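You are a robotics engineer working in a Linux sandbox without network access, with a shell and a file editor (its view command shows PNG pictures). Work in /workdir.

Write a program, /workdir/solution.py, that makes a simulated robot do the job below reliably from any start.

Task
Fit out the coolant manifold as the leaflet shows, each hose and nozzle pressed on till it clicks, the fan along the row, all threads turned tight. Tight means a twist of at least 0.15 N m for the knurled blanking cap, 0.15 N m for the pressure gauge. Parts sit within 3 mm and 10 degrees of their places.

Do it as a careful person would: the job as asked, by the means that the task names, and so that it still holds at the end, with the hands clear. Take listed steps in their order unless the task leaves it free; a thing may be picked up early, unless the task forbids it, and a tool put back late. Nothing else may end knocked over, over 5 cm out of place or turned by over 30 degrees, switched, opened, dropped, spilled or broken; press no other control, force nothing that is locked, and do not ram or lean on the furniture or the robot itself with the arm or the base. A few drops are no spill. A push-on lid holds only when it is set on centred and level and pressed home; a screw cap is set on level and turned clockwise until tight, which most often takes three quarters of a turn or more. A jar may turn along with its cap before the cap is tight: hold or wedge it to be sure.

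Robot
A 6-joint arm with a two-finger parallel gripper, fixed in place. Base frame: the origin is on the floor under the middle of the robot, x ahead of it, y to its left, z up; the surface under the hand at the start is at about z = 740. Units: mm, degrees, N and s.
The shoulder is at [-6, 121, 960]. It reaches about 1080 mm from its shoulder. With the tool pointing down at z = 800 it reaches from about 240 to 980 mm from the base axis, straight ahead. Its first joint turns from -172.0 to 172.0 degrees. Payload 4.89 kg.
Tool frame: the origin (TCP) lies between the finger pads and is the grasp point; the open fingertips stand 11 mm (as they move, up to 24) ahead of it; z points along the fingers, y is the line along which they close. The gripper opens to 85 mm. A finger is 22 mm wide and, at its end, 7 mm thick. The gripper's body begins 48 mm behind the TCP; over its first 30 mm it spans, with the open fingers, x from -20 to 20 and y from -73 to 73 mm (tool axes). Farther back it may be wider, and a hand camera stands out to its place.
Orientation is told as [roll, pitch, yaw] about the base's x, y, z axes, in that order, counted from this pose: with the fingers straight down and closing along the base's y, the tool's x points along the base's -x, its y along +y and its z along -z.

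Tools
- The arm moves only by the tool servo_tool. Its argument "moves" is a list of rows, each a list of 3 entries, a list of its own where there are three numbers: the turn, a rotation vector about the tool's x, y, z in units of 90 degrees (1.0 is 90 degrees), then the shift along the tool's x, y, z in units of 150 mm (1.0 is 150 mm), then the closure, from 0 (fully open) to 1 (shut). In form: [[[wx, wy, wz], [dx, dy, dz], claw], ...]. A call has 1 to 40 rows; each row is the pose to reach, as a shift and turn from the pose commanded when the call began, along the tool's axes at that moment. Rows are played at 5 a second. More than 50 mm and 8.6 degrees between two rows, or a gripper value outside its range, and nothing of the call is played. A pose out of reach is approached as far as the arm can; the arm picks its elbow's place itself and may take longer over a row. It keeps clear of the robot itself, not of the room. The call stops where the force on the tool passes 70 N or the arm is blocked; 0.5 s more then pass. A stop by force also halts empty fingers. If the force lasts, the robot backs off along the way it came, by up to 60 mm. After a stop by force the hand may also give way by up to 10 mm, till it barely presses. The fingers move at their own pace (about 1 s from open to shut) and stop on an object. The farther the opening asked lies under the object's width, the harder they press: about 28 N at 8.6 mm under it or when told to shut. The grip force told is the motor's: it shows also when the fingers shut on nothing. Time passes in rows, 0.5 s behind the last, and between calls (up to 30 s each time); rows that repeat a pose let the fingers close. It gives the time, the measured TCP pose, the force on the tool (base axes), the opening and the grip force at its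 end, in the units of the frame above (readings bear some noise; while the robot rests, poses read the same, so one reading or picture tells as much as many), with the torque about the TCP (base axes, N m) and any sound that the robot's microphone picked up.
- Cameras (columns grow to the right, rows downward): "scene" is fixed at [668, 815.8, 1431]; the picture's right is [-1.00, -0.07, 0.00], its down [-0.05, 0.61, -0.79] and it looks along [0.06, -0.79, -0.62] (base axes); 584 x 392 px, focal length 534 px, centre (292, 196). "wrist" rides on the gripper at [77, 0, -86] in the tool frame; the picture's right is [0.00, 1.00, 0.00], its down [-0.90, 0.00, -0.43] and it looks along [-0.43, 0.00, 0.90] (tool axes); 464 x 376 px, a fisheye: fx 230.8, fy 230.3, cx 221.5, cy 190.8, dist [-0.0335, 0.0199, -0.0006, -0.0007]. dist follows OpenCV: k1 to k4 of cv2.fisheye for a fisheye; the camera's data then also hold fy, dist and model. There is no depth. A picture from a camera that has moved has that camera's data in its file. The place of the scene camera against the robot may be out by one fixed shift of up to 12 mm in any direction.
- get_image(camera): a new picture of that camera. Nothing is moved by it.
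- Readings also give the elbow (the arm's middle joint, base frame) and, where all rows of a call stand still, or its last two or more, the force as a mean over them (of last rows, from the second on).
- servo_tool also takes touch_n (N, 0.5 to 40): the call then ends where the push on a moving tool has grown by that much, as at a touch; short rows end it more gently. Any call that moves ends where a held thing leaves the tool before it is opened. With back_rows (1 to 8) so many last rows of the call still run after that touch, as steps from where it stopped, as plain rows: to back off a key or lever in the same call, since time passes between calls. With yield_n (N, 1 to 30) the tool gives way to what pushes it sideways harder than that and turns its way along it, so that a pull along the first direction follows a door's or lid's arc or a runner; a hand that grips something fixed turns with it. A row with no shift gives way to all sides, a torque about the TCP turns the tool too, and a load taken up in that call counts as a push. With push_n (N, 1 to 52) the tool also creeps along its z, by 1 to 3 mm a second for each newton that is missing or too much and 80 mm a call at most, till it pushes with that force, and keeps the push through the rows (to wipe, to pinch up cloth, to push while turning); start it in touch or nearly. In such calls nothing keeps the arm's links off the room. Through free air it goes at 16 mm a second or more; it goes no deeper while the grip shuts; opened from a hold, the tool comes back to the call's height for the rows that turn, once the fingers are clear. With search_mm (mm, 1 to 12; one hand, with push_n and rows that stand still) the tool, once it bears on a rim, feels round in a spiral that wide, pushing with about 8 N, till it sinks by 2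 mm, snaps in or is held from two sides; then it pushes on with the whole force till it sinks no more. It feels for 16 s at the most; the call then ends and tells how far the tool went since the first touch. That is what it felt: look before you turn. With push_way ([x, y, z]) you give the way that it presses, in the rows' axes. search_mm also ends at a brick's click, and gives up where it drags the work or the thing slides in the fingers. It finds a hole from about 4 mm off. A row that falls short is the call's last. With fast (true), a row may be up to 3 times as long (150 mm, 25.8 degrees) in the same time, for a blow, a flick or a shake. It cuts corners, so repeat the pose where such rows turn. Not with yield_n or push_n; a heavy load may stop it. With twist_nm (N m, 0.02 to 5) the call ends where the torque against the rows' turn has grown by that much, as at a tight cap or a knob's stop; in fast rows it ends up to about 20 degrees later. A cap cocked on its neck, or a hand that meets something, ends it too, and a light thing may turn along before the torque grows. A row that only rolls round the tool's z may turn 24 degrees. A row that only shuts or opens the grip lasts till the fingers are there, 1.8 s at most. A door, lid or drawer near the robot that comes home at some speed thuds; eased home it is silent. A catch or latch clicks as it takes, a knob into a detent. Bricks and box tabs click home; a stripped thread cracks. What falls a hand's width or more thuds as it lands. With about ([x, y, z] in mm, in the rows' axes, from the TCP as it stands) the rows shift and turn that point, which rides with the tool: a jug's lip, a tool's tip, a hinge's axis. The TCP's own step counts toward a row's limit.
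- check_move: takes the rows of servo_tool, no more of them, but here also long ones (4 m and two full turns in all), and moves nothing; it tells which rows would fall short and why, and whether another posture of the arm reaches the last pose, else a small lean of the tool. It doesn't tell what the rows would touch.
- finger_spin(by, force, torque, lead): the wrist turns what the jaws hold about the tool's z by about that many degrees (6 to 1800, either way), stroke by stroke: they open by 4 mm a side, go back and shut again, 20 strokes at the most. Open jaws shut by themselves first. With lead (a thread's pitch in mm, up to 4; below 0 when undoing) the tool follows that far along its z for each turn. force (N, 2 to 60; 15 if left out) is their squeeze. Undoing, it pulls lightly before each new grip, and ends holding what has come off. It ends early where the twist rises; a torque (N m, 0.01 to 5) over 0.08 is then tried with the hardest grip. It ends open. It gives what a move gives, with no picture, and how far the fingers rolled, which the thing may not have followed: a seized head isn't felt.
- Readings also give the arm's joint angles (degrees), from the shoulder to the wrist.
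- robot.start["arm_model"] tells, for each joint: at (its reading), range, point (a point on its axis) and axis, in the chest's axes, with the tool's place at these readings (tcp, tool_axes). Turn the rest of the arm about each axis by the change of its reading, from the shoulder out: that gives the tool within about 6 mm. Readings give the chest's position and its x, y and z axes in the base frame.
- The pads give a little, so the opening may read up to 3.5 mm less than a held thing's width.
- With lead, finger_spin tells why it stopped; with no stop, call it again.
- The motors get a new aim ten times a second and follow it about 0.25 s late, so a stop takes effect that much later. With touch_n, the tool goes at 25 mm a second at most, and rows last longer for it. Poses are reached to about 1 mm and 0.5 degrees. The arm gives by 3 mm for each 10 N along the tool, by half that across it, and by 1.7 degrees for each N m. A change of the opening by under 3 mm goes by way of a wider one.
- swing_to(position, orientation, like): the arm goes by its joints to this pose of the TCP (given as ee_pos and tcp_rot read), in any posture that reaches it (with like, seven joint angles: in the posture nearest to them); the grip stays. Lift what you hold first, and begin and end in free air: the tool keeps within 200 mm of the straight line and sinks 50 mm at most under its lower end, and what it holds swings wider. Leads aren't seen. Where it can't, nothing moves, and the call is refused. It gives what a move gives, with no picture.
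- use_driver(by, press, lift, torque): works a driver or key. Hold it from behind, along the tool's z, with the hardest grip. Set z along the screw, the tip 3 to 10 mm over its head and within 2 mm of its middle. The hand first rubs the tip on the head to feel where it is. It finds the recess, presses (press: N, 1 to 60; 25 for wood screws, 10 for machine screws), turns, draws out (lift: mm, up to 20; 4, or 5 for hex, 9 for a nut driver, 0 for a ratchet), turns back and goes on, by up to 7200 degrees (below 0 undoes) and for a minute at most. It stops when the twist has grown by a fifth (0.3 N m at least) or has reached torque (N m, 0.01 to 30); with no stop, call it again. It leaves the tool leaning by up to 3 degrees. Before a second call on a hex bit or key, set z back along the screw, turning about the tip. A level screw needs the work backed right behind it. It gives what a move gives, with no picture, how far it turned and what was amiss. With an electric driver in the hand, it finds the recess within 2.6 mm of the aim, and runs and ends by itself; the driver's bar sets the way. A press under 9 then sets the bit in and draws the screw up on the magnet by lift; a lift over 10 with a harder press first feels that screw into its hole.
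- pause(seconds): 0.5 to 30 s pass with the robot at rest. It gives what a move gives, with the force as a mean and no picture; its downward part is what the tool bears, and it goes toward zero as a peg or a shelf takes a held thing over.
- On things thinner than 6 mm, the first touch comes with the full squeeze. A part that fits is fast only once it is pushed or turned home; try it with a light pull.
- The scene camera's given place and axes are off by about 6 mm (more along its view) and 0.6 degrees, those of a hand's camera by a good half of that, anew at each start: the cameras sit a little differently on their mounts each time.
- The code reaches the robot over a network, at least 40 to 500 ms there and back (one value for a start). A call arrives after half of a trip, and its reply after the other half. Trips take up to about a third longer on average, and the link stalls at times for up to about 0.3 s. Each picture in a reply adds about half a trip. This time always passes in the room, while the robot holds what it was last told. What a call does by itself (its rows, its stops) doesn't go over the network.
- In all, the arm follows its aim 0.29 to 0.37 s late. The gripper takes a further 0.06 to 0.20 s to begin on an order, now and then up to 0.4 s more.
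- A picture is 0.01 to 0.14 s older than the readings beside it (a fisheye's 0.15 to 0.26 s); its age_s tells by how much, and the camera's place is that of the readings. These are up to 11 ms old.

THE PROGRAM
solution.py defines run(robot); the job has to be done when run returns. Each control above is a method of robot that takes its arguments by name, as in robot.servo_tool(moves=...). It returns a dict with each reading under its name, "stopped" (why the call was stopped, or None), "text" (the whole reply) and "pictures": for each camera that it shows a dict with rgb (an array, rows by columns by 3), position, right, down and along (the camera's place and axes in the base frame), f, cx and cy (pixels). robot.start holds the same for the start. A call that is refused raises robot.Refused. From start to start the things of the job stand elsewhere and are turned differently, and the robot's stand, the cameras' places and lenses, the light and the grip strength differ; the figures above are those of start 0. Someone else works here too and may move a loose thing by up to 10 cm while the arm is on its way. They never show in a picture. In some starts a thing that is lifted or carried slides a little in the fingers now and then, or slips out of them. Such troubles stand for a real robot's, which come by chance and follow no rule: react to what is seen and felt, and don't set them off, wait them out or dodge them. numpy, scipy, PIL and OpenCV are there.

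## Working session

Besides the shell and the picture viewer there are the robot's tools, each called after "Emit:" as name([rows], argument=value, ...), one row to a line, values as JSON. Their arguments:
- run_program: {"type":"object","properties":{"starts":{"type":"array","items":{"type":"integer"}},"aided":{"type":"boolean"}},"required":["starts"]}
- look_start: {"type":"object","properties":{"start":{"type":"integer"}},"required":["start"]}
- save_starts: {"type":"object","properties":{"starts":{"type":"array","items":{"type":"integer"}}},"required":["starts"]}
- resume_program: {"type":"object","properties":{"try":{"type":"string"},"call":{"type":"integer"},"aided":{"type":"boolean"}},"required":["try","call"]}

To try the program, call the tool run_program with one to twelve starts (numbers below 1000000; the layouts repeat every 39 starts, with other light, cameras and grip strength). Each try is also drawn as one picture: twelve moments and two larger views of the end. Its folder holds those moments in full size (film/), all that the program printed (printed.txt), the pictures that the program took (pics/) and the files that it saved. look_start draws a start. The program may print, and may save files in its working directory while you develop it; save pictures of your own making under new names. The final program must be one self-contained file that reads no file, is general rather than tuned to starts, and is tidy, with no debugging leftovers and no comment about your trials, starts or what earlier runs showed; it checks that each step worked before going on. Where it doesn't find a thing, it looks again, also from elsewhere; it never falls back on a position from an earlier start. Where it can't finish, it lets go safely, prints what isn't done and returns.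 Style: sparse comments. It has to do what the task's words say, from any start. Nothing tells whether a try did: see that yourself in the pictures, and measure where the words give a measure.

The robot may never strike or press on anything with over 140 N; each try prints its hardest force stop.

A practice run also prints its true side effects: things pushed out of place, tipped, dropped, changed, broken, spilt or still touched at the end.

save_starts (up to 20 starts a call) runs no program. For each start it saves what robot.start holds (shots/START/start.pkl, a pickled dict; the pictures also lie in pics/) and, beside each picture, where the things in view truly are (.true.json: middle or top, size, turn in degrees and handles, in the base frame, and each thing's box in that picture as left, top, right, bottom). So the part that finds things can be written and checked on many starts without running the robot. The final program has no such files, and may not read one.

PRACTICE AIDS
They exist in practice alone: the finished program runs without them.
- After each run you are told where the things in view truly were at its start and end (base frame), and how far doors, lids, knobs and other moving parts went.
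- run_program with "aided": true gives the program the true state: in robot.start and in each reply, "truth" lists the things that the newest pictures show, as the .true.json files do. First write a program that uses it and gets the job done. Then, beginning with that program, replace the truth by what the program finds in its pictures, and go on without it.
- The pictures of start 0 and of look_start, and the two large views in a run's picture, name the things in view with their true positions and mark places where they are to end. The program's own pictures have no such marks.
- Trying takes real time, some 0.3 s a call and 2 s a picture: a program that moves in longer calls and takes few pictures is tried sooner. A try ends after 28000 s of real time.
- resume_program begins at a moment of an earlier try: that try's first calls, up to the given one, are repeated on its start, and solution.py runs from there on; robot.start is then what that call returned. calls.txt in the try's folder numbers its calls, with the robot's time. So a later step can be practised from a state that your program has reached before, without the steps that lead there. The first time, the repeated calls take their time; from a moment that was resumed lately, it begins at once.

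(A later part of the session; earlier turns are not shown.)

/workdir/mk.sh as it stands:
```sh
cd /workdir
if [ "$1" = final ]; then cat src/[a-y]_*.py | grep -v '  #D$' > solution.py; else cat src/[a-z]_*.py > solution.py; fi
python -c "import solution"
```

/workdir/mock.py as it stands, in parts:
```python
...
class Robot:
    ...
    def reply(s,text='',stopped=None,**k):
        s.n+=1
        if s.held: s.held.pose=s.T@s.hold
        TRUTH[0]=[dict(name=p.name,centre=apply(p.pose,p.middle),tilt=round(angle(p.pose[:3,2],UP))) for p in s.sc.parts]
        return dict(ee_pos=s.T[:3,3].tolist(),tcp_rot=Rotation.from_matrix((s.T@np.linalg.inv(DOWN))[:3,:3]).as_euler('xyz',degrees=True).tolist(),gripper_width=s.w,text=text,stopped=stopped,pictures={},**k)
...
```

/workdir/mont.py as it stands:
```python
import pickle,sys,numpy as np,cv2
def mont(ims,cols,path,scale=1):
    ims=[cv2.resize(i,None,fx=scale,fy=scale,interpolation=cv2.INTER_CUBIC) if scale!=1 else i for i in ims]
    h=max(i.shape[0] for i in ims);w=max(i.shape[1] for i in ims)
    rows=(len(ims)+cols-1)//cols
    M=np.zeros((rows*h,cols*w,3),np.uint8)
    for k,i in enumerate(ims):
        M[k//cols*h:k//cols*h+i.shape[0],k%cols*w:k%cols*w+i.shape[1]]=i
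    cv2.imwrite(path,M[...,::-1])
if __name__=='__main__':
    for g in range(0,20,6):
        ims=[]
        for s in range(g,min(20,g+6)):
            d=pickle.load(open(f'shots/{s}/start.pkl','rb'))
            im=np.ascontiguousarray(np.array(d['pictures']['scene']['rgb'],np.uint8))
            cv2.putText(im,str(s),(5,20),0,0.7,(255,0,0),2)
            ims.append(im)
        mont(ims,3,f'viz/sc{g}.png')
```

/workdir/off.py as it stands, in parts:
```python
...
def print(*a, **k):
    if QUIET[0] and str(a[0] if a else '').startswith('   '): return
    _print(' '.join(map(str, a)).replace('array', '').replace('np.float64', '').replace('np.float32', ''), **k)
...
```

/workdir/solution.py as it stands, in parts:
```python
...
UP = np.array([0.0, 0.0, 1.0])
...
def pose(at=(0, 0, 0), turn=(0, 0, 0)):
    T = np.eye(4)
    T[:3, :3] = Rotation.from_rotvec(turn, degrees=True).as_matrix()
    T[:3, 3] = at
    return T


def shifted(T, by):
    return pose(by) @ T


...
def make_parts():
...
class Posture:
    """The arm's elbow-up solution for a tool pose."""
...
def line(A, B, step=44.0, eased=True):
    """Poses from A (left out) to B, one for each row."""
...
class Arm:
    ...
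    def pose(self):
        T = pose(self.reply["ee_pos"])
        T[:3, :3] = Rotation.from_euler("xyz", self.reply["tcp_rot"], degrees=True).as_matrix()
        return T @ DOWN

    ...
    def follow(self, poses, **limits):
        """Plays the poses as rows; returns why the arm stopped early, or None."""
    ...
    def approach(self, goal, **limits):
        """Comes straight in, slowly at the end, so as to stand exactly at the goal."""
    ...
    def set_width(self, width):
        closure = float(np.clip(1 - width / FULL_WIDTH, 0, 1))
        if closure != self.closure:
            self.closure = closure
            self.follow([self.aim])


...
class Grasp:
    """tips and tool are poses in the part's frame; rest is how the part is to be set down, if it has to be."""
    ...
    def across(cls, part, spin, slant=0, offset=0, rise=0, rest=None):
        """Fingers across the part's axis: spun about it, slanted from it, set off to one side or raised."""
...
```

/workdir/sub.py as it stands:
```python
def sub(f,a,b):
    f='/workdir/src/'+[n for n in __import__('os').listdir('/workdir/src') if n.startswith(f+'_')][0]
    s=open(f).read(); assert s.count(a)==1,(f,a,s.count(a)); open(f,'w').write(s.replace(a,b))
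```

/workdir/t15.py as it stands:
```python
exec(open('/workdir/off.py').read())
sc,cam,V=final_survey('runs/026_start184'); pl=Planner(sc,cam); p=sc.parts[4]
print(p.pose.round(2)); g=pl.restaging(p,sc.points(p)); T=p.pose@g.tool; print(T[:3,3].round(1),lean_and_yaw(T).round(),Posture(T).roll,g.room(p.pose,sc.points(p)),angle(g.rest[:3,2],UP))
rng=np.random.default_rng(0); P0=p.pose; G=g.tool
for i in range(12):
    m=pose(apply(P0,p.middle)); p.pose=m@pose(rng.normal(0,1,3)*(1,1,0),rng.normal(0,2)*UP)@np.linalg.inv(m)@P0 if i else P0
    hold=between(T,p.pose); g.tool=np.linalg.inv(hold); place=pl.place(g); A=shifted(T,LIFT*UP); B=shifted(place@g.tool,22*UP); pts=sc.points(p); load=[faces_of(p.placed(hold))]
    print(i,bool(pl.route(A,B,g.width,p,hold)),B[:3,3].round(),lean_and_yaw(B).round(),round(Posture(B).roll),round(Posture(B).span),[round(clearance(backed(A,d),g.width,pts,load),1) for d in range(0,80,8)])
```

```bash
cd /workdir && cat > ed.py <<'EOF'
from sub import sub
sub('e','''        if not Posture(shifted(T, 20 * UP)).possible:
            return -np.inf
''','''        lifted = Posture(shifted(T, 20 * UP))
        if not lifted.possible or abs(lifted.roll) > 158:
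            return -np.inf
''')
EOF
python ed.py; python t15.py | tail -12 | cut -c1-60; grep -n finger_spin runs/026_start194/calls.txt | tail -3; sed -n '95,108p' runs/026_start194/calls.txt
sh mk.sh final; cp solution.py bak/final_v3.py; cat >> solution.py <<'EOF'


def run(robot):
    arm = Arm(robot)
    P = make_parts()
    for part, y in ((P[0], 60), (P[1], 135), (P[2], -15)):
        g = Grasp.across(part, 80)
        T = pose((758, y, 774)) @ g.tool
        arm.set_width(g.opening)
        arm.follow(line(arm.aim, shifted(T, 90 * UP)) + [shifted(T, 90 * UP)])
        arm.approach(T, touch_n=6)
        arm.set_width(0)
        arm.follow([arm.aim] * 3)
        t0, y0 = arm.reply["ft_torque"][2], arm.reply["tcp_rot"][2]
        stop = arm.follow([arm.aim @ pose(turn=(0, 0, 0.3 * i)) for i in range(1, 31)], twist_nm=0.17)
        print(part.name, "grip", arm.reply["grip_force"], "hand turned", round(arm.reply["tcp_rot"][2] - y0, 1), "torque", round(arm.reply["ft_torque"][2] - t0, 2), stop)
        arm.set_width(g.opening)
        arm.follow(line(arm.aim, shifted(arm.aim, 90 * UP), 15))
EOF
```

```text
0 True [628. 346. 790.] [ -11.   10. -131.] 154 621 [(3.0), 
1 True [628. 346. 790.] [ -11.   10. -131.] 154 622 [(2.7), 
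2 True [627. 347. 790.] [ -11.   10. -133.] 155 621 [(2.5), 
3 True [628. 345. 790.] [ -11.   10. -131.] 154 621 [(1.8), 
4 True [626. 345. 790.] [ -12.    9. -129.] 152 619 [(3.7), 
5 True [627. 346. 790.] [ -11.   10. -133.] 156 621 [(1.8), 
6 True [627. 347. 790.] [ -11.   10. -131.] 154 622 [(4.0), 
7 True [629. 346. 790.] [ -12.    9. -129.] 152 622 [(3.8), 
8 True [628. 346. 790.] [ -11.   10. -130.] 153 621 [(3.5), 
9 True [628. 347. 790.] [ -11.   10. -131.] 154 622 [(3.2), 
10 True [627. 346. 790.] [ -11.   10. -134.] 156 622 [(2.0),
11 True [626. 347. 790.] [ -11.   10. -132.] 155 621 [(4.0),
70:70 365.7 s finger_spin
94:94 464.4 s finger_spin
95:95 502.2 s finger_spin
95 502.2 s finger_spin
96 503.4 s servo_tool
97 505.2 s servo_tool
98 507.1 s servo_tool
99 511.4 s servo_tool
100 511.7 s get_image
101 517.8 s servo_tool
102 518.1 s get_image
103 524.3 s servo_tool
104 524.6 s get_image
105 529.6 s servo_tool
106 529.9 s get_image
107 532.3 s servo_tool
108 537.7 s servo_tool
```

Emit:
resume_program(try="026_start194", call=103)

```text
start 194: the program ran to its end; ended at 581 s after 24 calls; force stops 0; side effects: none; picture: runs/028_start194/film.png
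truly, at the start (base frame, mm): three-link hose middle [655.0, 191.0, 770.0], turned 39.0 degrees; wide nozzle middle [711.0, -264.0, 755.0], turned -170.0 degrees; five-link hose middle [839.0, 296.0, 798.0], turned -70.0 degrees; fan nozzle middle [888.0, 29.0, 760.0], turned -133.0 degrees; two-link hose middle [830.0, -65.0, 762.0], turned -34.0 degrees; fine nozzle middle [912.0, -295.0, 762.0], turned 179.0 degrees; four-link hose middle [885.0, 111.0, 778.0], turned 43.0 degrees; bell nozzle middle [786.0, -221.0, 756.0], turned 113.0 degrees; knurled blanking cap middle [943.0, 91.0, 747.0], turned -171.0 degrees; knurled blanking cap middle [710.0, -21.0, 747.0], turned -66.0 degrees; pressure gauge middle [601.0, 61.0, 754.0], turned 32.0 degrees; hose holder middle [801.0, 314.0, 751.0], turned -70.0 degrees
truly, at the end (base frame, mm): three-link hose middle [655.0, 191.0, 770.0], turned 39.0 degrees; wide nozzle middle [711.0, -264.0, 755.0], turned -170.0 degrees; five-link hose middle [839.0, 296.0, 798.0], turned -70.0 degrees; fan nozzle middle [888.0, 29.0, 760.0], turned -133.0 degrees; two-link hose middle [830.0, -65.0, 762.0], turned -34.0 degrees; fine nozzle middle [912.0, -295.0, 762.0], turned 179.0 degrees; four-link hose middle [885.0, 111.0, 778.0], turned 43.0 degrees; bell nozzle middle [786.0, -221.0, 756.0], turned 113.0 degrees; knurled blanking cap middle [758.0, -15.0, 782.0], turned -131.0 degrees; knurled blanking cap middle [758.0, 135.0, 782.0], turned 16.0 degrees; pressure gauge middle [758.0, 60.0, 789.0], turned 82.0 degrees; leaflet middle [1104.0, 81.0, 873.0], turned -82.0 degrees; hose holder middle [801.0, 314.0, 751.0], turned -70.0 degrees
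pressure gauge grip 33.2 hand turned 0.0 torque 0.03 stopped in row 4: the torque grew by the amount asked; the commanded pose is now the measured one
left blanking cap grip 33.9 hand turned -0.1 torque -0.05 stopped in row 4: the torque grew by the amount asked; the commanded pose is now the measured one
right blanking cap grip 33.5 hand turned -0.2 torque -0.07 stopped in row 4: the torque grew by the amount asked; the commanded pose is now the measured one
```

```bash
cd /workdir && sh mk.sh final && cmp solution.py bak/final_v3.py && grep -c "^def run" solution.py && export OMP_NUM_THREADS=1 && { (timeout 560 python -u t14.py 8 1.5 0.1 'range(0,39,2)' > /tmp/a.txt 2>&1 &); timeout 560 python -u t14.py 9 1.5 0.1 'range(1,39,2)' > /tmp/b.txt 2>&1; sleep 15; cat /tmp/a.txt /tmp/b.txt | wc -l; grep -E 'STUCK|LOOP|NOROUTE|Error' /tmp/a.txt /tmp/b.txt | cut -c1-300; }
```

```text
1
39
```

```bash
cd /workdir && cmp solution.py bak/final_v3.py && echo "final build in place" && grep -c "^def run" solution.py && grep -n "lifted.roll" solution.py; ls runs | tail -5; cat /tmp/a.txt /tmp/b.txt | wc -l; grep -c -E 'STUCK|LOOP|NOROUTE|Error' /tmp/a.txt /tmp/b.txt; pgrep -af "t14|mock" || echo "no jobs running"
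```

```text
final build in place
1
956:        if not lifted.possible or abs(lifted.roll) > 158:
026_start191
026_start192
026_start193
026_start194
028_start194
39
/tmp/a.txt:0
/tmp/b.txt:0
no jobs running
```

Emit:
run_program(starts=[223,195,196,197,198,199,200,201,202,203,204,207])

```text
start 223: the program ran to its end; ended at 1125 s after 328 calls; force stops 0; side effects: none; picture: runs/029_start223/film.png
truly, at the start (base frame, mm): three-link hose middle [833.0, 195.0, 751.0], turned -64.0 degrees; wide nozzle middle [793.0, -283.0, 755.0], turned 172.0 degrees; five-link hose middle [842.0, 265.0, 798.0], turned -92.0 degrees; fan nozzle middle [665.0, -21.0, 760.0], turned 87.0 degrees; two-link hose middle [674.0, 178.0, 762.0], turned 9.0 degrees; fine nozzle middle [677.0, -173.0, 762.0], turned -73.0 degrees; four-link hose middle [908.0, 227.0, 778.0], turned -167.0 degrees; bell nozzle middle [614.0, -103.0, 756.0], turned -24.0 degrees; knurled blanking cap middle [843.0, -170.0, 747.0], turned -81.0 degrees; knurled blanking cap middle [712.0, -30.0, 747.0], turned -68.0 degrees; pressure gauge middle [884.0, 93.0, 754.0], turned 171.0 degrees; hose holder middle [813.0, 297.0, 751.0], turned -92.0 degrees
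truly, at the end (base frame, mm): three-link hose middle [820.0, 141.0, 804.0], turned 156.0 degrees; wide nozzle middle [820.0, 141.0, 838.0], turned -129.0 degrees; five-link hose middle [820.0, 87.0, 820.0], turned -70.0 degrees; fan nozzle middle [820.0, 87.0, 874.0], turned 90.0 degrees; two-link hose middle [820.0, 33.0, 796.0], turned 20.0 degrees; fine nozzle middle [820.0, 33.0, 828.0], turned -14.0 degrees; four-link hose middle [820.0, -21.0, 812.0], turned -116.0 degrees; bell nozzle middle [820.0, -21.0, 855.0], turned 21.0 degrees; knurled blanking cap middle [758.0, -15.0, 782.0], turned -46.0 degrees; knurled blanking cap middle [758.0, 135.0, 782.0], turned -4.0 degrees; pressure gauge middle [758.0, 60.0, 789.0], turned -146.0 degrees
The manifold is fitted out.

start 195: the program ran to its end; ended at 1005 s after 315 calls; force stops 0; side effects: none; picture: runs/029_start195/film.png
truly, at the start (base frame, mm): three-link hose middle [919.0, 86.0, 770.0], turned -97.0 degrees; wide nozzle middle [661.0, 20.0, 755.0], turned -51.0 degrees; five-link hose middle [785.0, 219.0, 798.0], turned -112.0 degrees; fan nozzle middle [982.0, -47.0, 760.0], turned -7.0 degrees; two-link hose middle [874.0, 353.0, 762.0], turned 68.0 degrees; fine nozzle middle [915.0, -102.0, 762.0], turned -5.0 degrees; four-link hose middle [625.0, 119.0, 778.0], turned -140.0 degrees; bell nozzle middle [908.0, -192.0, 756.0], turned -160.0 degrees; knurled blanking cap middle [694.0, -39.0, 747.0], turned 149.0 degrees; knurled blanking cap middle [620.0, -195.0, 747.0], turned 155.0 degrees; pressure gauge middle [718.0, -154.0, 754.0], turned -107.0 degrees; hose holder middle [769.0, 258.0, 751.0], turned -112.0 degrees
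truly, at the end (base frame, mm): three-link hose middle [820.0, 91.0, 804.0], turned -88.0 degrees; wide nozzle middle [820.0, 91.0, 838.0], turned 4.0 degrees; five-link hose middle [820.0, 37.0, 820.0], turned -101.0 degrees; fan nozzle middle [820.0, 37.0, 874.0], turned 90.0 degrees; two-link hose middle [820.0, -17.0, 796.0], turned 67.0 degrees; fine nozzle middle [820.0, -17.0, 828.0], turned 41.0 degrees; four-link hose middle [820.0, -71.0, 812.0], turned -77.0 degrees; bell nozzle middle [820.0, -71.0, 855.0], turned -121.0 degrees; knurled blanking cap middle [758.0, 85.0, 782.0], turned -154.0 degrees; knurled blanking cap middle [758.0, -65.0, 782.0], turned -175.0 degrees; pressure gauge middle [758.0, 10.0, 789.0], turned -70.0 degrees
The manifold is fitted out.

start 196: the program ran to its end; ended at 974 s after 310 calls; force stops 0; side effects: none; picture: runs/029_start196/film.png
truly, at the start (base frame, mm): three-link hose middle [699.0, 220.0, 770.0], turned -170.0 degrees; wide nozzle middle [537.0, -58.0, 755.0], turned 163.0 degrees; five-link hose middle [895.0, 295.0, 798.0], turned -58.0 degrees; fan nozzle middle [899.0, -218.0, 760.0], turned -17.0 degrees; two-link hose middle [584.0, 109.0, 762.0], turned -17.0 degrees; fine nozzle middle [884.0, 31.0, 762.0], turned 150.0 degrees; four-link hose middle [902.0, 149.0, 778.0], turned -8.0 degrees; bell nozzle middle [588.0, 30.0, 756.0], turned 44.0 degrees; knurled blanking cap middle [843.0, -148.0, 747.0], turned 69.0 degrees; knurled blanking cap middle [684.0, 38.0, 747.0], turned 5.0 degrees; pressure gauge middle [916.0, -29.0, 754.0], turned -110.0 degrees
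truly, at the end (base frame, mm): three-link hose middle [820.0, 141.0, 804.0], turned -163.0 degrees; wide nozzle middle [820.0, 141.0, 838.0], turned -139.0 degrees; five-link hose middle [820.0, 87.0, 820.0], turned -38.0 degrees; fan nozzle middle [820.0, 87.0, 874.0], turned 90.0 degrees; two-link hose middle [820.0, 33.0, 796.0], turned -4.0 degrees; fine nozzle middle [820.0, 33.0, 828.0], turned -126.0 degrees; four-link hose middle [820.0, -21.0, 812.0], turned 45.0 degrees; bell nozzle middle [820.0, -21.0, 855.0], turned 87.0 degrees; knurled blanking cap middle [758.0, -15.0, 782.0], turned 93.0 degrees; knurled blanking cap middle [758.0, 135.0, 782.0], turned 48.0 degrees; pressure gauge middle [758.0, 60.0, 789.0], turned -70.0 degrees
the fan nozzle slid in the fingers
The manifold is fitted out.

start 197: the program ran to its end; ended at 1147 s after 305 calls; force stops 0; side effects: none; picture: runs/029_start197/film.png
truly, at the start (base frame, mm): three-link hose middle [929.0, 244.0, 770.0], turned 121.0 degrees; wide nozzle middle [911.0, 113.0, 755.0], turned 31.0 degrees; five-link hose middle [863.0, 212.0, 798.0], turned -96.0 degrees; fan nozzle middle [780.0, -180.0, 760.0], turned -31.0 degrees; two-link hose middle [735.0, 150.0, 762.0], turned 102.0 degrees; fine nozzle middle [859.0, -82.0, 762.0], turned 40.0 degrees; four-link hose middle [667.0, 153.0, 778.0], turned -42.0 degrees; bell nozzle middle [944.0, -184.0, 756.0], turned -49.0 degrees; knurled blanking cap middle [859.0, -173.0, 747.0], turned -56.0 degrees; knurled blanking cap middle [718.0, 84.0, 747.0], turned -140.0 degrees; pressure gauge middle [681.0, -58.0, 754.0], turned -42.0 degrees
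truly, at the end (base frame, mm): three-link hose middle [820.0, 91.0, 804.0], turned 109.0 degrees; wide nozzle middle [820.0, 91.0, 838.0], turned 51.0 degrees; five-link hose middle [820.0, 37.0, 820.0], turned -85.0 degrees; fan nozzle middle [820.0, 37.0, 874.0], turned 90.0 degrees; two-link hose middle [820.0, -17.0, 796.0], turned 92.0 degrees; fine nozzle middle [820.0, -17.0, 828.0], turned 100.0 degrees; four-link hose middle [820.0, -71.0, 812.0], turned 14.0 degrees; bell nozzle middle [820.0, -71.0, 855.0], turned -30.0 degrees; knurled blanking cap middle [758.0, -65.0, 782.0], turned -31.0 degrees; knurled blanking cap middle [758.0, 85.0, 782.0], turned -64.0 degrees; pressure gauge middle [758.0, 10.0, 789.0], turned 5.0 degrees
The manifold is fitted out.

start 198: the program ran to its end; ended at 1056 s after 322 calls; force stops 0; side effects: none; picture: runs/029_start198/film.png
truly, at the start (base frame, mm): three-link hose middle [876.0, 232.0, 770.0], turned -99.0 degrees; wide nozzle middle [827.0, -176.0, 755.0], turned -142.0 degrees; five-link hose middle [960.0, 297.0, 798.0], turned -121.0 degrees; fan nozzle middle [622.0, 55.0, 760.0], turned -15.0 degrees; two-link hose middle [728.0, 34.0, 762.0], turned -111.0 degrees; fine nozzle middle [960.0, -124.0, 762.0], turned 117.0 degrees; four-link hose middle [774.0, 391.0, 778.0], turned -148.0 degrees; bell nozzle middle [755.0, 188.0, 756.0], turned -80.0 degrees; knurled blanking cap middle [825.0, 326.0, 747.0], turned 100.0 degrees; knurled blanking cap middle [694.0, -26.0, 747.0], turned 179.0 degrees; pressure gauge middle [773.0, -73.0, 754.0], turned 104.0 degrees
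truly, at the end (base frame, mm): three-link hose middle [870.0, 191.0, 804.0], turned 61.0 degrees; wide nozzle middle [870.0, 191.0, 838.0], turned -80.0 degrees; five-link hose middle [870.0, 137.0, 820.0], turned -104.0 degrees; fan nozzle middle [870.0, 137.0, 874.0], turned 90.0 degrees; two-link hose middle [870.0, 83.0, 796.0], turned -88.0 degrees; fine nozzle middle [870.0, 83.0, 828.0], turned 161.0 degrees; four-link hose middle [870.0, 29.0, 812.0], turned -107.0 degrees; bell nozzle middle [870.0, 29.0, 855.0], turned -8.0 degrees; knurled blanking cap middle [808.0, 185.0, 782.0], turned 121.0 degrees; knurled blanking cap middle [808.0, 35.0, 782.0], turned -147.0 degrees; pressure gauge middle [808.0, 110.0, 789.0], turned 117.0 degrees
no longer in its place: pressure gauge
The manifold is fitted out.

start 199: the program ran to its end; ended at 1028 s after 315 calls; force stops 0; side effects: none; picture: runs/029_start199/film.png
truly, at the start (base frame, mm): three-link hose middle [586.0, 89.0, 770.0], turned 49.0 degrees; wide nozzle middle [620.0, 163.0, 755.0], turned -79.0 degrees; five-link hose middle [849.0, 340.0, 798.0], turned -70.0 degrees; fan nozzle middle [903.0, -14.0, 760.0], turned -118.0 degrees; two-link hose middle [728.0, -18.0, 762.0], turned 113.0 degrees; fine nozzle middle [707.0, -110.0, 762.0], turned -150.0 degrees; four-link hose middle [773.0, 394.0, 790.0], turned 112.0 degrees; bell nozzle middle [844.0, -72.0, 756.0], turned -107.0 degrees; knurled blanking cap middle [975.0, 243.0, 747.0], turned -172.0 degrees; knurled blanking cap middle [888.0, -124.0, 747.0], turned -158.0 degrees; pressure gauge middle [716.0, 223.0, 754.0], turned 39.0 degrees
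truly, at the end (base frame, mm): three-link hose middle [820.0, 191.0, 804.0], turned 67.0 degrees; wide nozzle middle [820.0, 191.0, 838.0], turned -52.0 degrees; five-link hose middle [820.0, 137.0, 820.0], turned -59.0 degrees; fan nozzle middle [820.0, 137.0, 874.0], turned -91.0 degrees; two-link hose middle [820.0, 83.0, 796.0], turned 138.0 degrees; fine nozzle middle [820.0, 83.0, 828.0], turned -103.0 degrees; four-link hose middle [820.0, 29.0, 812.0], turned 144.0 degrees; bell nozzle middle [820.0, 29.0, 855.0], turned -64.0 degrees; knurled blanking cap middle [758.0, 35.0, 782.0], turned -163.0 degrees; knurled blanking cap middle [758.0, 185.0, 782.0], turned -100.0 degrees; pressure gauge middle [758.0, 110.0, 789.0], turned 134.0 degrees
The manifold is fitted out.

start 200: the program ran to its end; ended at 954 s after 284 calls; force stops 0; side effects: none; picture: runs/029_start200/film.png
truly, at the start (base frame, mm): three-link hose middle [905.0, 120.0, 782.0], turned -137.0 degrees; wide nozzle middle [587.0, -98.0, 755.0], turned 44.0 degrees; five-link hose middle [931.0, 46.0, 798.0], turned -83.0 degrees; fan nozzle middle [926.0, -67.0, 760.0], turned -175.0 degrees; two-link hose middle [637.0, -77.0, 762.0], turned 45.0 degrees; fine nozzle middle [699.0, -92.0, 762.0], turned -145.0 degrees; four-link hose middle [732.0, 209.0, 778.0], turned -139.0 degrees; bell nozzle middle [941.0, -180.0, 756.0], turned -77.0 degrees; knurled blanking cap middle [954.0, -20.0, 747.0], turned -83.0 degrees; knurled blanking cap middle [760.0, -263.0, 747.0], turned -21.0 degrees; pressure gauge middle [632.0, 85.0, 754.0], turned 40.0 degrees
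truly, at the end (base frame, mm): three-link hose middle [820.0, 41.0, 804.0], turned 156.0 degrees; wide nozzle middle [820.0, 41.0, 838.0], turned 82.0 degrees; five-link hose middle [820.0, -13.0, 820.0], turned -61.0 degrees; fan nozzle middle [820.0, -13.0, 874.0], turned -90.0 degrees; two-link hose middle [820.0, -67.0, 796.0], turned 77.0 degrees; fine nozzle middle [820.0, -67.0, 828.0], turned -73.0 degrees; four-link hose middle [820.0, -121.0, 812.0], turned -130.0 degrees; bell nozzle middle [820.0, -121.0, 855.0], turned -43.0 degrees; knurled blanking cap middle [758.0, 35.0, 782.0], turned -63.0 degrees; knurled blanking cap middle [758.0, -115.0, 782.0], turned 12.0 degrees; pressure gauge middle [758.0, -40.0, 789.0], turned 61.0 degrees
The manifold is fitted out.

start 201: the program ran to its end; ended at 1090 s after 332 calls; force stops 0; side effects: none; picture: runs/029_start201/film.png
truly, at the start (base frame, mm): three-link hose middle [893.0, 380.0, 770.0], turned -42.0 degrees; wide nozzle middle [752.0, -184.0, 755.0], turned -169.0 degrees; five-link hose middle [802.0, 222.0, 798.0], turned -86.0 degrees; fan nozzle middle [836.0, -222.0, 760.0], turned 104.0 degrees; two-link hose middle [770.0, 382.0, 762.0], turned 31.0 degrees; fine nozzle middle [686.0, -9.0, 762.0], turned 94.0 degrees; four-link hose middle [899.0, 203.0, 778.0], turned -171.0 degrees; bell nozzle middle [665.0, -69.0, 756.0], turned -100.0 degrees; knurled blanking cap middle [897.0, -180.0, 747.0], turned 49.0 degrees; knurled blanking cap middle [1002.0, -94.0, 747.0], turned 168.0 degrees; pressure gauge middle [872.0, -88.0, 754.0], turned -8.0 degrees
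truly, at the end (base frame, mm): three-link hose middle [820.0, 141.0, 804.0], turned -53.0 degrees; wide nozzle middle [820.0, 141.0, 838.0], turned -112.0 degrees; five-link hose middle [820.0, 87.0, 820.0], turned -61.0 degrees; fan nozzle middle [820.0, 87.0, 874.0], turned 90.0 degrees; two-link hose middle [820.0, 33.0, 796.0], turned 24.0 degrees; fine nozzle middle [820.0, 33.0, 828.0], turned 134.0 degrees; four-link hose middle [820.0, -21.0, 812.0], turned -116.0 degrees; bell nozzle middle [820.0, -21.0, 855.0], turned -76.0 degrees; knurled blanking cap middle [758.0, 135.0, 782.0], turned 99.0 degrees; knurled blanking cap middle [758.0, -15.0, 782.0], turned -154.0 degrees; pressure gauge middle [758.0, 60.0, 789.0], turned -13.0 degrees
The manifold is fitted out.

start 202: the program ran to its end; ended at 1123 s after 291 calls; force stops 0; side effects: none; picture: runs/029_start202/film.png
truly, at the start (base frame, mm): three-link hose middle [917.0, 82.0, 770.0], turned -10.0 degrees; wide nozzle middle [850.0, -237.0, 755.0], turned 89.0 degrees; five-link hose middle [832.0, 187.0, 798.0], turned -72.0 degrees; fan nozzle middle [838.0, -185.0, 760.0], turned -93.0 degrees; two-link hose middle [917.0, 153.0, 762.0], turned -45.0 degrees; fine nozzle middle [770.0, -223.0, 762.0], turned 110.0 degrees; four-link hose middle [850.0, 254.0, 778.0], turned 87.0 degrees; bell nozzle middle [863.0, -126.0, 756.0], turned -29.0 degrees; knurled blanking cap middle [692.0, -215.0, 747.0], turned -166.0 degrees; knurled blanking cap middle [608.0, -148.0, 747.0], turned -44.0 degrees; pressure gauge middle [657.0, 126.0, 754.0], turned -2.0 degrees
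truly, at the end (base frame, mm): three-link hose middle [820.0, 41.0, 804.0], turned 7.0 degrees; wide nozzle middle [820.0, 41.0, 838.0], turned 152.0 degrees; five-link hose middle [820.0, -13.0, 820.0], turned -54.0 degrees; fan nozzle middle [820.0, -13.0, 874.0], turned 90.0 degrees; two-link hose middle [820.0, -67.0, 796.0], turned -37.0 degrees; fine nozzle middle [820.0, -67.0, 828.0], turned 165.0 degrees; four-link hose middle [820.0, -121.0, 812.0], turned 93.0 degrees; bell nozzle middle [820.0, -121.0, 855.0], turned -168.0 degrees; knurled blanking cap middle [758.0, 35.0, 782.0], turned -117.0 degrees; knurled blanking cap middle [758.0, -115.0, 782.0], turned -11.0 degrees; pressure gauge middle [758.0, -40.0, 789.0], turned 16.0 degrees
The manifold is fitted out.

start 203: the program ran to its end; ended at 1072 s after 338 calls; force stops 0; side effects: none; picture: runs/029_start203/film.png
truly, at the start (base frame, mm): three-link hose middle [937.0, 174.0, 770.0], turned -92.0 degrees; wide nozzle middle [708.0, 84.0, 755.0], turned -138.0 degrees; five-link hose middle [919.0, 249.0, 798.0], turned -71.0 degrees; fan nozzle middle [975.0, -218.0, 760.0], turned 118.0 degrees; two-link hose middle [727.0, 231.0, 762.0], turned -140.0 degrees; fine nozzle middle [801.0, -142.0, 762.0], turned 137.0 degrees; four-link hose middle [965.0, -42.0, 778.0], turned -54.0 degrees; bell nozzle middle [576.0, -109.0, 756.0], turned -119.0 degrees; knurled blanking cap middle [687.0, -327.0, 747.0], turned -27.0 degrees; knurled blanking cap middle [647.0, 104.0, 747.0], turned 169.0 degrees; pressure gauge middle [918.0, 99.0, 754.0], turned 91.0 degrees
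truly, at the end (base frame, mm): three-link hose middle [870.0, 91.0, 804.0], turned -83.0 degrees; wide nozzle middle [870.0, 91.0, 838.0], turned -94.0 degrees; five-link hose middle [870.0, 37.0, 820.0], turned -59.0 degrees; fan nozzle middle [870.0, 37.0, 874.0], turned 90.0 degrees; two-link hose middle [870.0, -17.0, 796.0], turned -136.0 degrees; fine nozzle middle [870.0, -18.0, 828.0], turned -176.0 degrees; four-link hose middle [870.0, -71.0, 812.0], turned 17.0 degrees; bell nozzle middle [870.0, -71.0, 855.0], turned -79.0 degrees; knurled blanking cap middle [808.0, -65.0, 782.0], turned 15.0 degrees; knurled blanking cap middle [808.0, 85.0, 782.0], turned -170.0 degrees; pressure gauge middle [808.0, 10.0, 789.0], turned 93.0 degrees
the pressure gauge slid in the fingers
no longer in its place: pressure gauge
The manifold is fitted out.

start 204: the program ran to its end; ended at 1079 s after 341 calls; force stops 0; side effects: none; picture: runs/029_start204/film.png
truly, at the start (base frame, mm): three-link hose middle [911.0, 214.0, 770.0], turned -75.0 degrees; wide nozzle middle [624.0, -134.0, 755.0], turned -161.0 degrees; five-link hose middle [781.0, 162.0, 798.0], turned -65.0 degrees; fan nozzle middle [865.0, -117.0, 760.0], turned -148.0 degrees; two-link hose middle [703.0, -190.0, 762.0], turned -62.0 degrees; fine nozzle middle [681.0, -296.0, 762.0], turned -132.0 degrees; four-link hose middle [945.0, 80.0, 778.0], turned -165.0 degrees; bell nozzle middle [904.0, -188.0, 756.0], turned -53.0 degrees; knurled blanking cap middle [873.0, 65.0, 747.0], turned -13.0 degrees; knurled blanking cap middle [855.0, 8.0, 747.0], turned 43.0 degrees; pressure gauge middle [717.0, -87.0, 754.0], turned 118.0 degrees
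truly, at the end (base frame, mm): three-link hose middle [820.0, -9.0, 804.0], turned -67.0 degrees; wide nozzle middle [820.0, -9.0, 838.0], turned -117.0 degrees; five-link hose middle [820.0, -63.0, 820.0], turned -43.0 degrees; fan nozzle middle [820.0, -63.0, 874.0], turned -91.0 degrees; two-link hose middle [820.0, -117.0, 796.0], turned -23.0 degrees; fine nozzle middle [820.0, -117.0, 828.0], turned -59.0 degrees; four-link hose middle [820.0, -171.0, 812.0], turned -152.0 degrees; bell nozzle middle [820.0, -171.0, 855.0], turned -23.0 degrees; knurled blanking cap middle [758.0, -165.0, 782.0], turned -22.0 degrees; knurled blanking cap middle [758.0, -15.0, 782.0], turned 63.0 degrees; pressure gauge middle [758.0, -90.0, 789.0], turned -161.0 degrees; hose holder middle [741.0, 177.0, 751.0], turned -65.0 degrees
the arm stopped: stopped in row 5: the force on the tool changed by as much as was asked; the commanded pose now lies on the row's line, as far along as the tool got
no longer in its place: right blanking cap
The manifold is fitted out.

start 207: the program ran to its end; ended at 1124 s after 295 calls; force stops 0; side effects: none; picture: runs/029_start207/film.png
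truly, at the start (base frame, mm): three-link hose middle [859.0, 106.0, 770.0], turned -34.0 degrees; wide nozzle middle [700.0, 37.0, 755.0], turned -158.0 degrees; five-link hose middle [876.0, 214.0, 798.0], turned -128.0 degrees; fan nozzle middle [781.0, -369.0, 760.0], turned -117.0 degrees; two-link hose middle [611.0, 121.0, 762.0], turned 54.0 degrees; fine nozzle middle [919.0, 62.0, 762.0], turned 162.0 degrees; four-link hose middle [746.0, 330.0, 778.0], turned 77.0 degrees; bell nozzle middle [594.0, -249.0, 756.0], turned 78.0 degrees; knurled blanking cap middle [808.0, -208.0, 747.0], turned 150.0 degrees; knurled blanking cap middle [902.0, -63.0, 747.0], turned 140.0 degrees; pressure gauge middle [710.0, 110.0, 754.0], turned 159.0 degrees
truly, at the end (base frame, mm): three-link hose middle [820.0, 91.0, 804.0], turned 37.0 degrees; wide nozzle middle [820.0, 91.0, 838.0], turned -84.0 degrees; five-link hose middle [820.0, 37.0, 820.0], turned -113.0 degrees; fan nozzle middle [820.0, 37.0, 874.0], turned -90.0 degrees; two-link hose middle [820.0, -17.0, 796.0], turned 64.0 degrees; fine nozzle middle [820.0, -17.0, 828.0], turned -164.0 degrees; four-link hose middle [820.0, -71.0, 812.0], turned 121.0 degrees; bell nozzle middle [820.0, -71.0, 855.0], turned 122.0 degrees; knurled blanking cap middle [758.0, -65.0, 782.0], turned 174.0 degrees; knurled blanking cap middle [758.0, 85.0, 782.0], turned 174.0 degrees; pressure gauge middle [758.0, 10.0, 789.0], turned -116.0 degrees
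The manifold is fitted out.
```

```bash
cd /workdir && cmp solution.py runs/029_start207/solution.py && echo "solution.py is the file that was tried" && python - <<'EOF'
import cv2,glob
from mont import mont
ims=[]
for s in (223,195,196,197,198,199,200,201,202,203,204,207):
    f=sorted(glob.glob(f'runs/029_start{s}/pics/*_wrist.png'),key=lambda f:int(f.split('/')[-1].split('_')[0]))[-2]
    im=cv2.resize(cv2.imread(f)[75:275,100:350,::-1],None,fx=1.6,fy=1.6,interpolation=cv2.INTER_CUBIC)[::-1,::-1].copy(); cv2.putText(im,str(s),(5,20),0,.7,(255,0,0),2); ims.append(im)
mont(ims,4,'viz/ends2.png')
EOF
grep -n -E 'TAG|JOB|ERR|truth|open\(|#D|pickle' solution.py; grep -n '#' solution.py | cut -c1-130; awk 'length>120' solution.py | wc -l
```

```text
solution.py is the file that was tried
27:# ---------------------------------------------------------------- geometry
139:# ---------------------------------------------------------------- the things
242:# ---------------------------------------------------------------- the robot's shape
308:# ---------------------------------------------------------------- motion
394:# ---------------------------------------------------------------- pictures
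396:# Ranges of log brightness, log(red / green) and log(blue / green), counted from the table's.
823:# The ways in which a part may be off, as shifts along and turns about three axes.
892:# ---------------------------------------------------------------- planning
1153:# ---------------------------------------------------------------- the job
1163:    # ---- moving and looking
1247:    # ---- picking and setting down
1342:    # ---- fitting
1426:    # ---- keeping at it
0
```

View /workdir/viz/ends2.png

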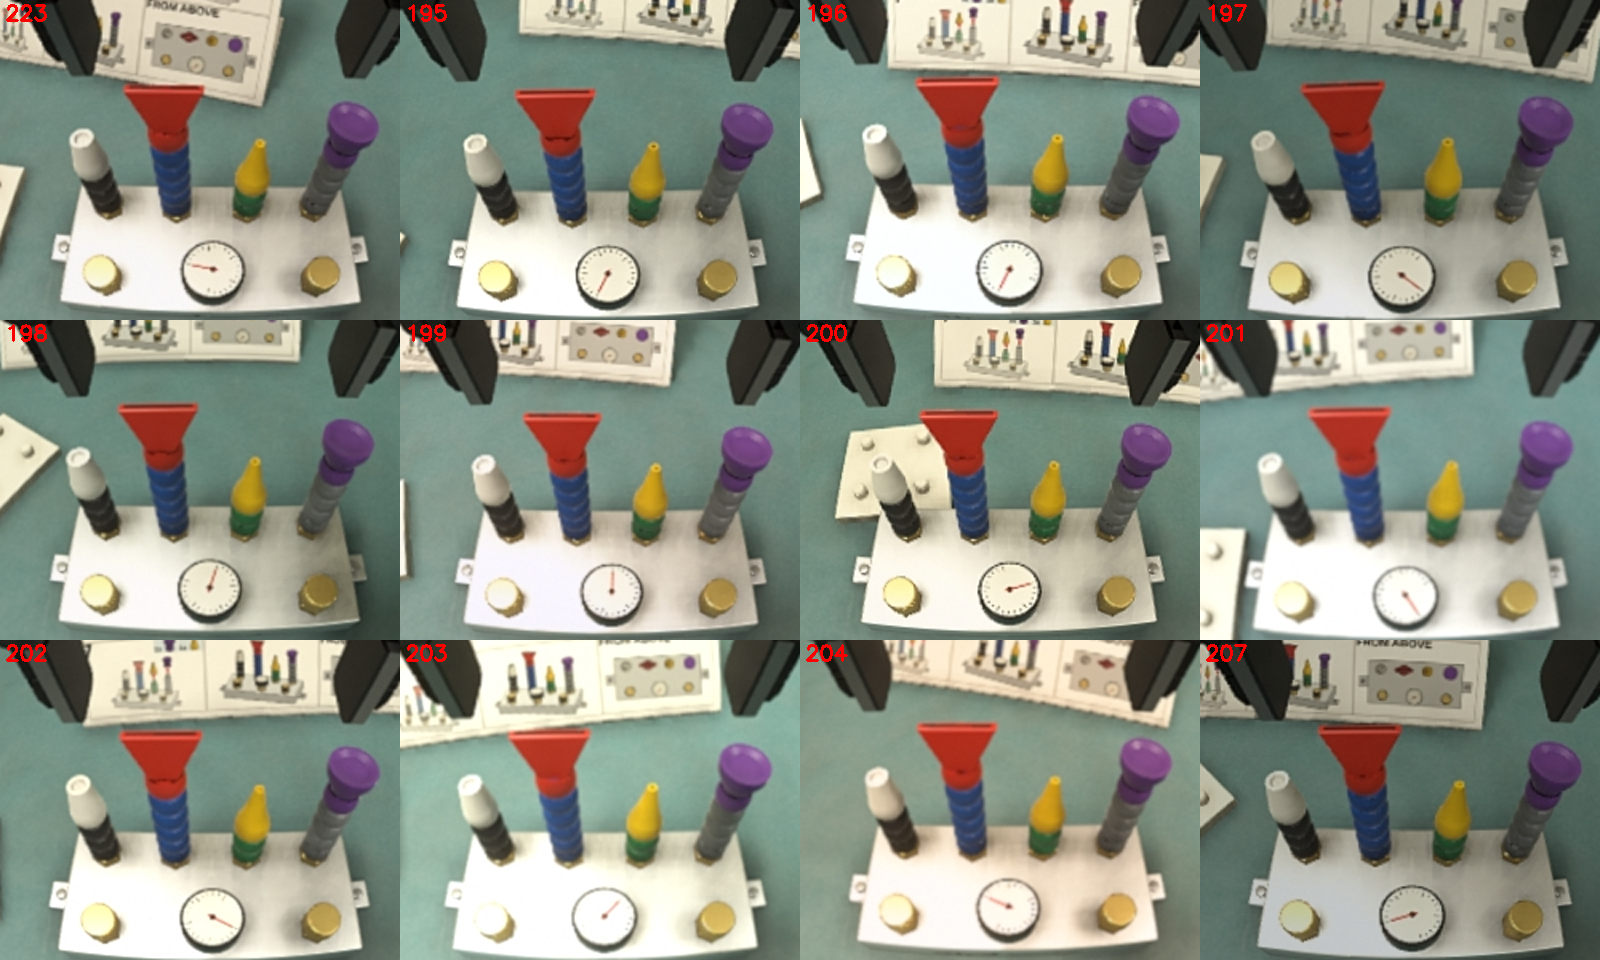

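Emit:
save_starts(starts=[204])

```text
shots/204: start.pkl, pics/000_scene.true.json, pics/000_wrist.true.json
```

```bash
cd /workdir && cmp solution.py bak/final_v3.py && echo same && python -m py_compile solution.py && wc -l solution.py && grep -nE "open\(|pickle|np\.load|imread|truth|imwrite" solution.py; ls runs | tail -14; echo; cat runs/029_start204/printed.txt; grep -n -i "touch" runs/029_start204/calls.txt | head -40
```

```text
same
1506 solution.py
026_start194
028_start194
029_start195
029_start196
029_start197
029_start198
029_start199
029_start200
029_start201
029_start202
029_start203
029_start204
029_start207
029_start223

the arm stopped: stopped in row 5: the force on the tool changed by as much as was asked; the commanded pose now lies on the row's line, as far along as the tool got
no longer in its place: right blanking cap
The manifold is fitted out.
```

```bash
cd /workdir && cat t12.py; ls runs/029_start204; head -70 runs/029_start204/calls.txt | cut -c1-220
```

```text
exec(open('/workdir/off.py').read())
cam,V=final_views(sys.argv[1]); a,b=int(sys.argv[2]),int(sys.argv[3])
for v in V[a:b]: print(v.n,v.tool[:3,3].round(1),lean_and_yaw(v.tool).round(),round(Posture(v.tool).span))
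calls.txt
film
film.png
pics
printed.txt
solution.py
1 4.2 s servo_tool
2 4.3 s get_image
3 12.0 s servo_tool
4 12.1 s get_image
5 17.0 s servo_tool
6 17.1 s get_image
7 22.4 s servo_tool
8 22.5 s get_image
9 27.6 s servo_tool
10 27.7 s get_image
11 31.2 s servo_tool
12 31.3 s get_image
13 37.6 s servo_tool
14 37.7 s get_image
15 43.6 s servo_tool
16 43.7 s get_image
17 67.4 s servo_tool
18 67.5 s get_image
19 73.4 s servo_tool
20 73.5 s get_image
21 79.4 s servo_tool
22 79.5 s get_image
23 94.4 s servo_tool
24 94.5 s get_image
25 96.7 s servo_tool
26 100.8 s servo_tool
27 100.9 s get_image
28 102.7 s servo_tool
29 104.5 s servo_tool
30 109.1 s servo_tool
31 113.3 s servo_tool
32 114.7 s servo_tool
33 116.4 s servo_tool
34 118.2 s servo_tool
35 122.4 s servo_tool
36 122.5 s get_image
37 127.6 s servo_tool
38 127.7 s get_image
39 132.8 s servo_tool
40 132.9 s get_image
41 143.5 s servo_tool
42 143.6 s get_image
43 145.8 s servo_tool
44 148.9 s servo_tool
45 150.3 s servo_tool
46 150.4 s get_image
47 152.7 s servo_tool
48 152.8 s get_image
49 154.9 s servo_tool
50 159.5 s servo_tool
51 159.6 s get_image
52 162.1 s servo_tool
53 163.7 s servo_tool
54 166.4 s servo_tool
55 167.8 s servo_tool
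56 213.2 s finger_spin
57 252.1 s finger_spin
58 253.5 s servo_tool
59 255.1 s servo_tool
60 256.6 s servo_tool
61 260.0 s servo_tool
62 260.1 s get_image
63 266.0 s servo_tool
64 266.1 s get_image
65 272.1 s servo_tool
66 272.1 s get_image
67 278.9 s servo_tool
68 279.0 s get_image
69 281.3 s servo_tool
70 284.3 s servo_tool
```

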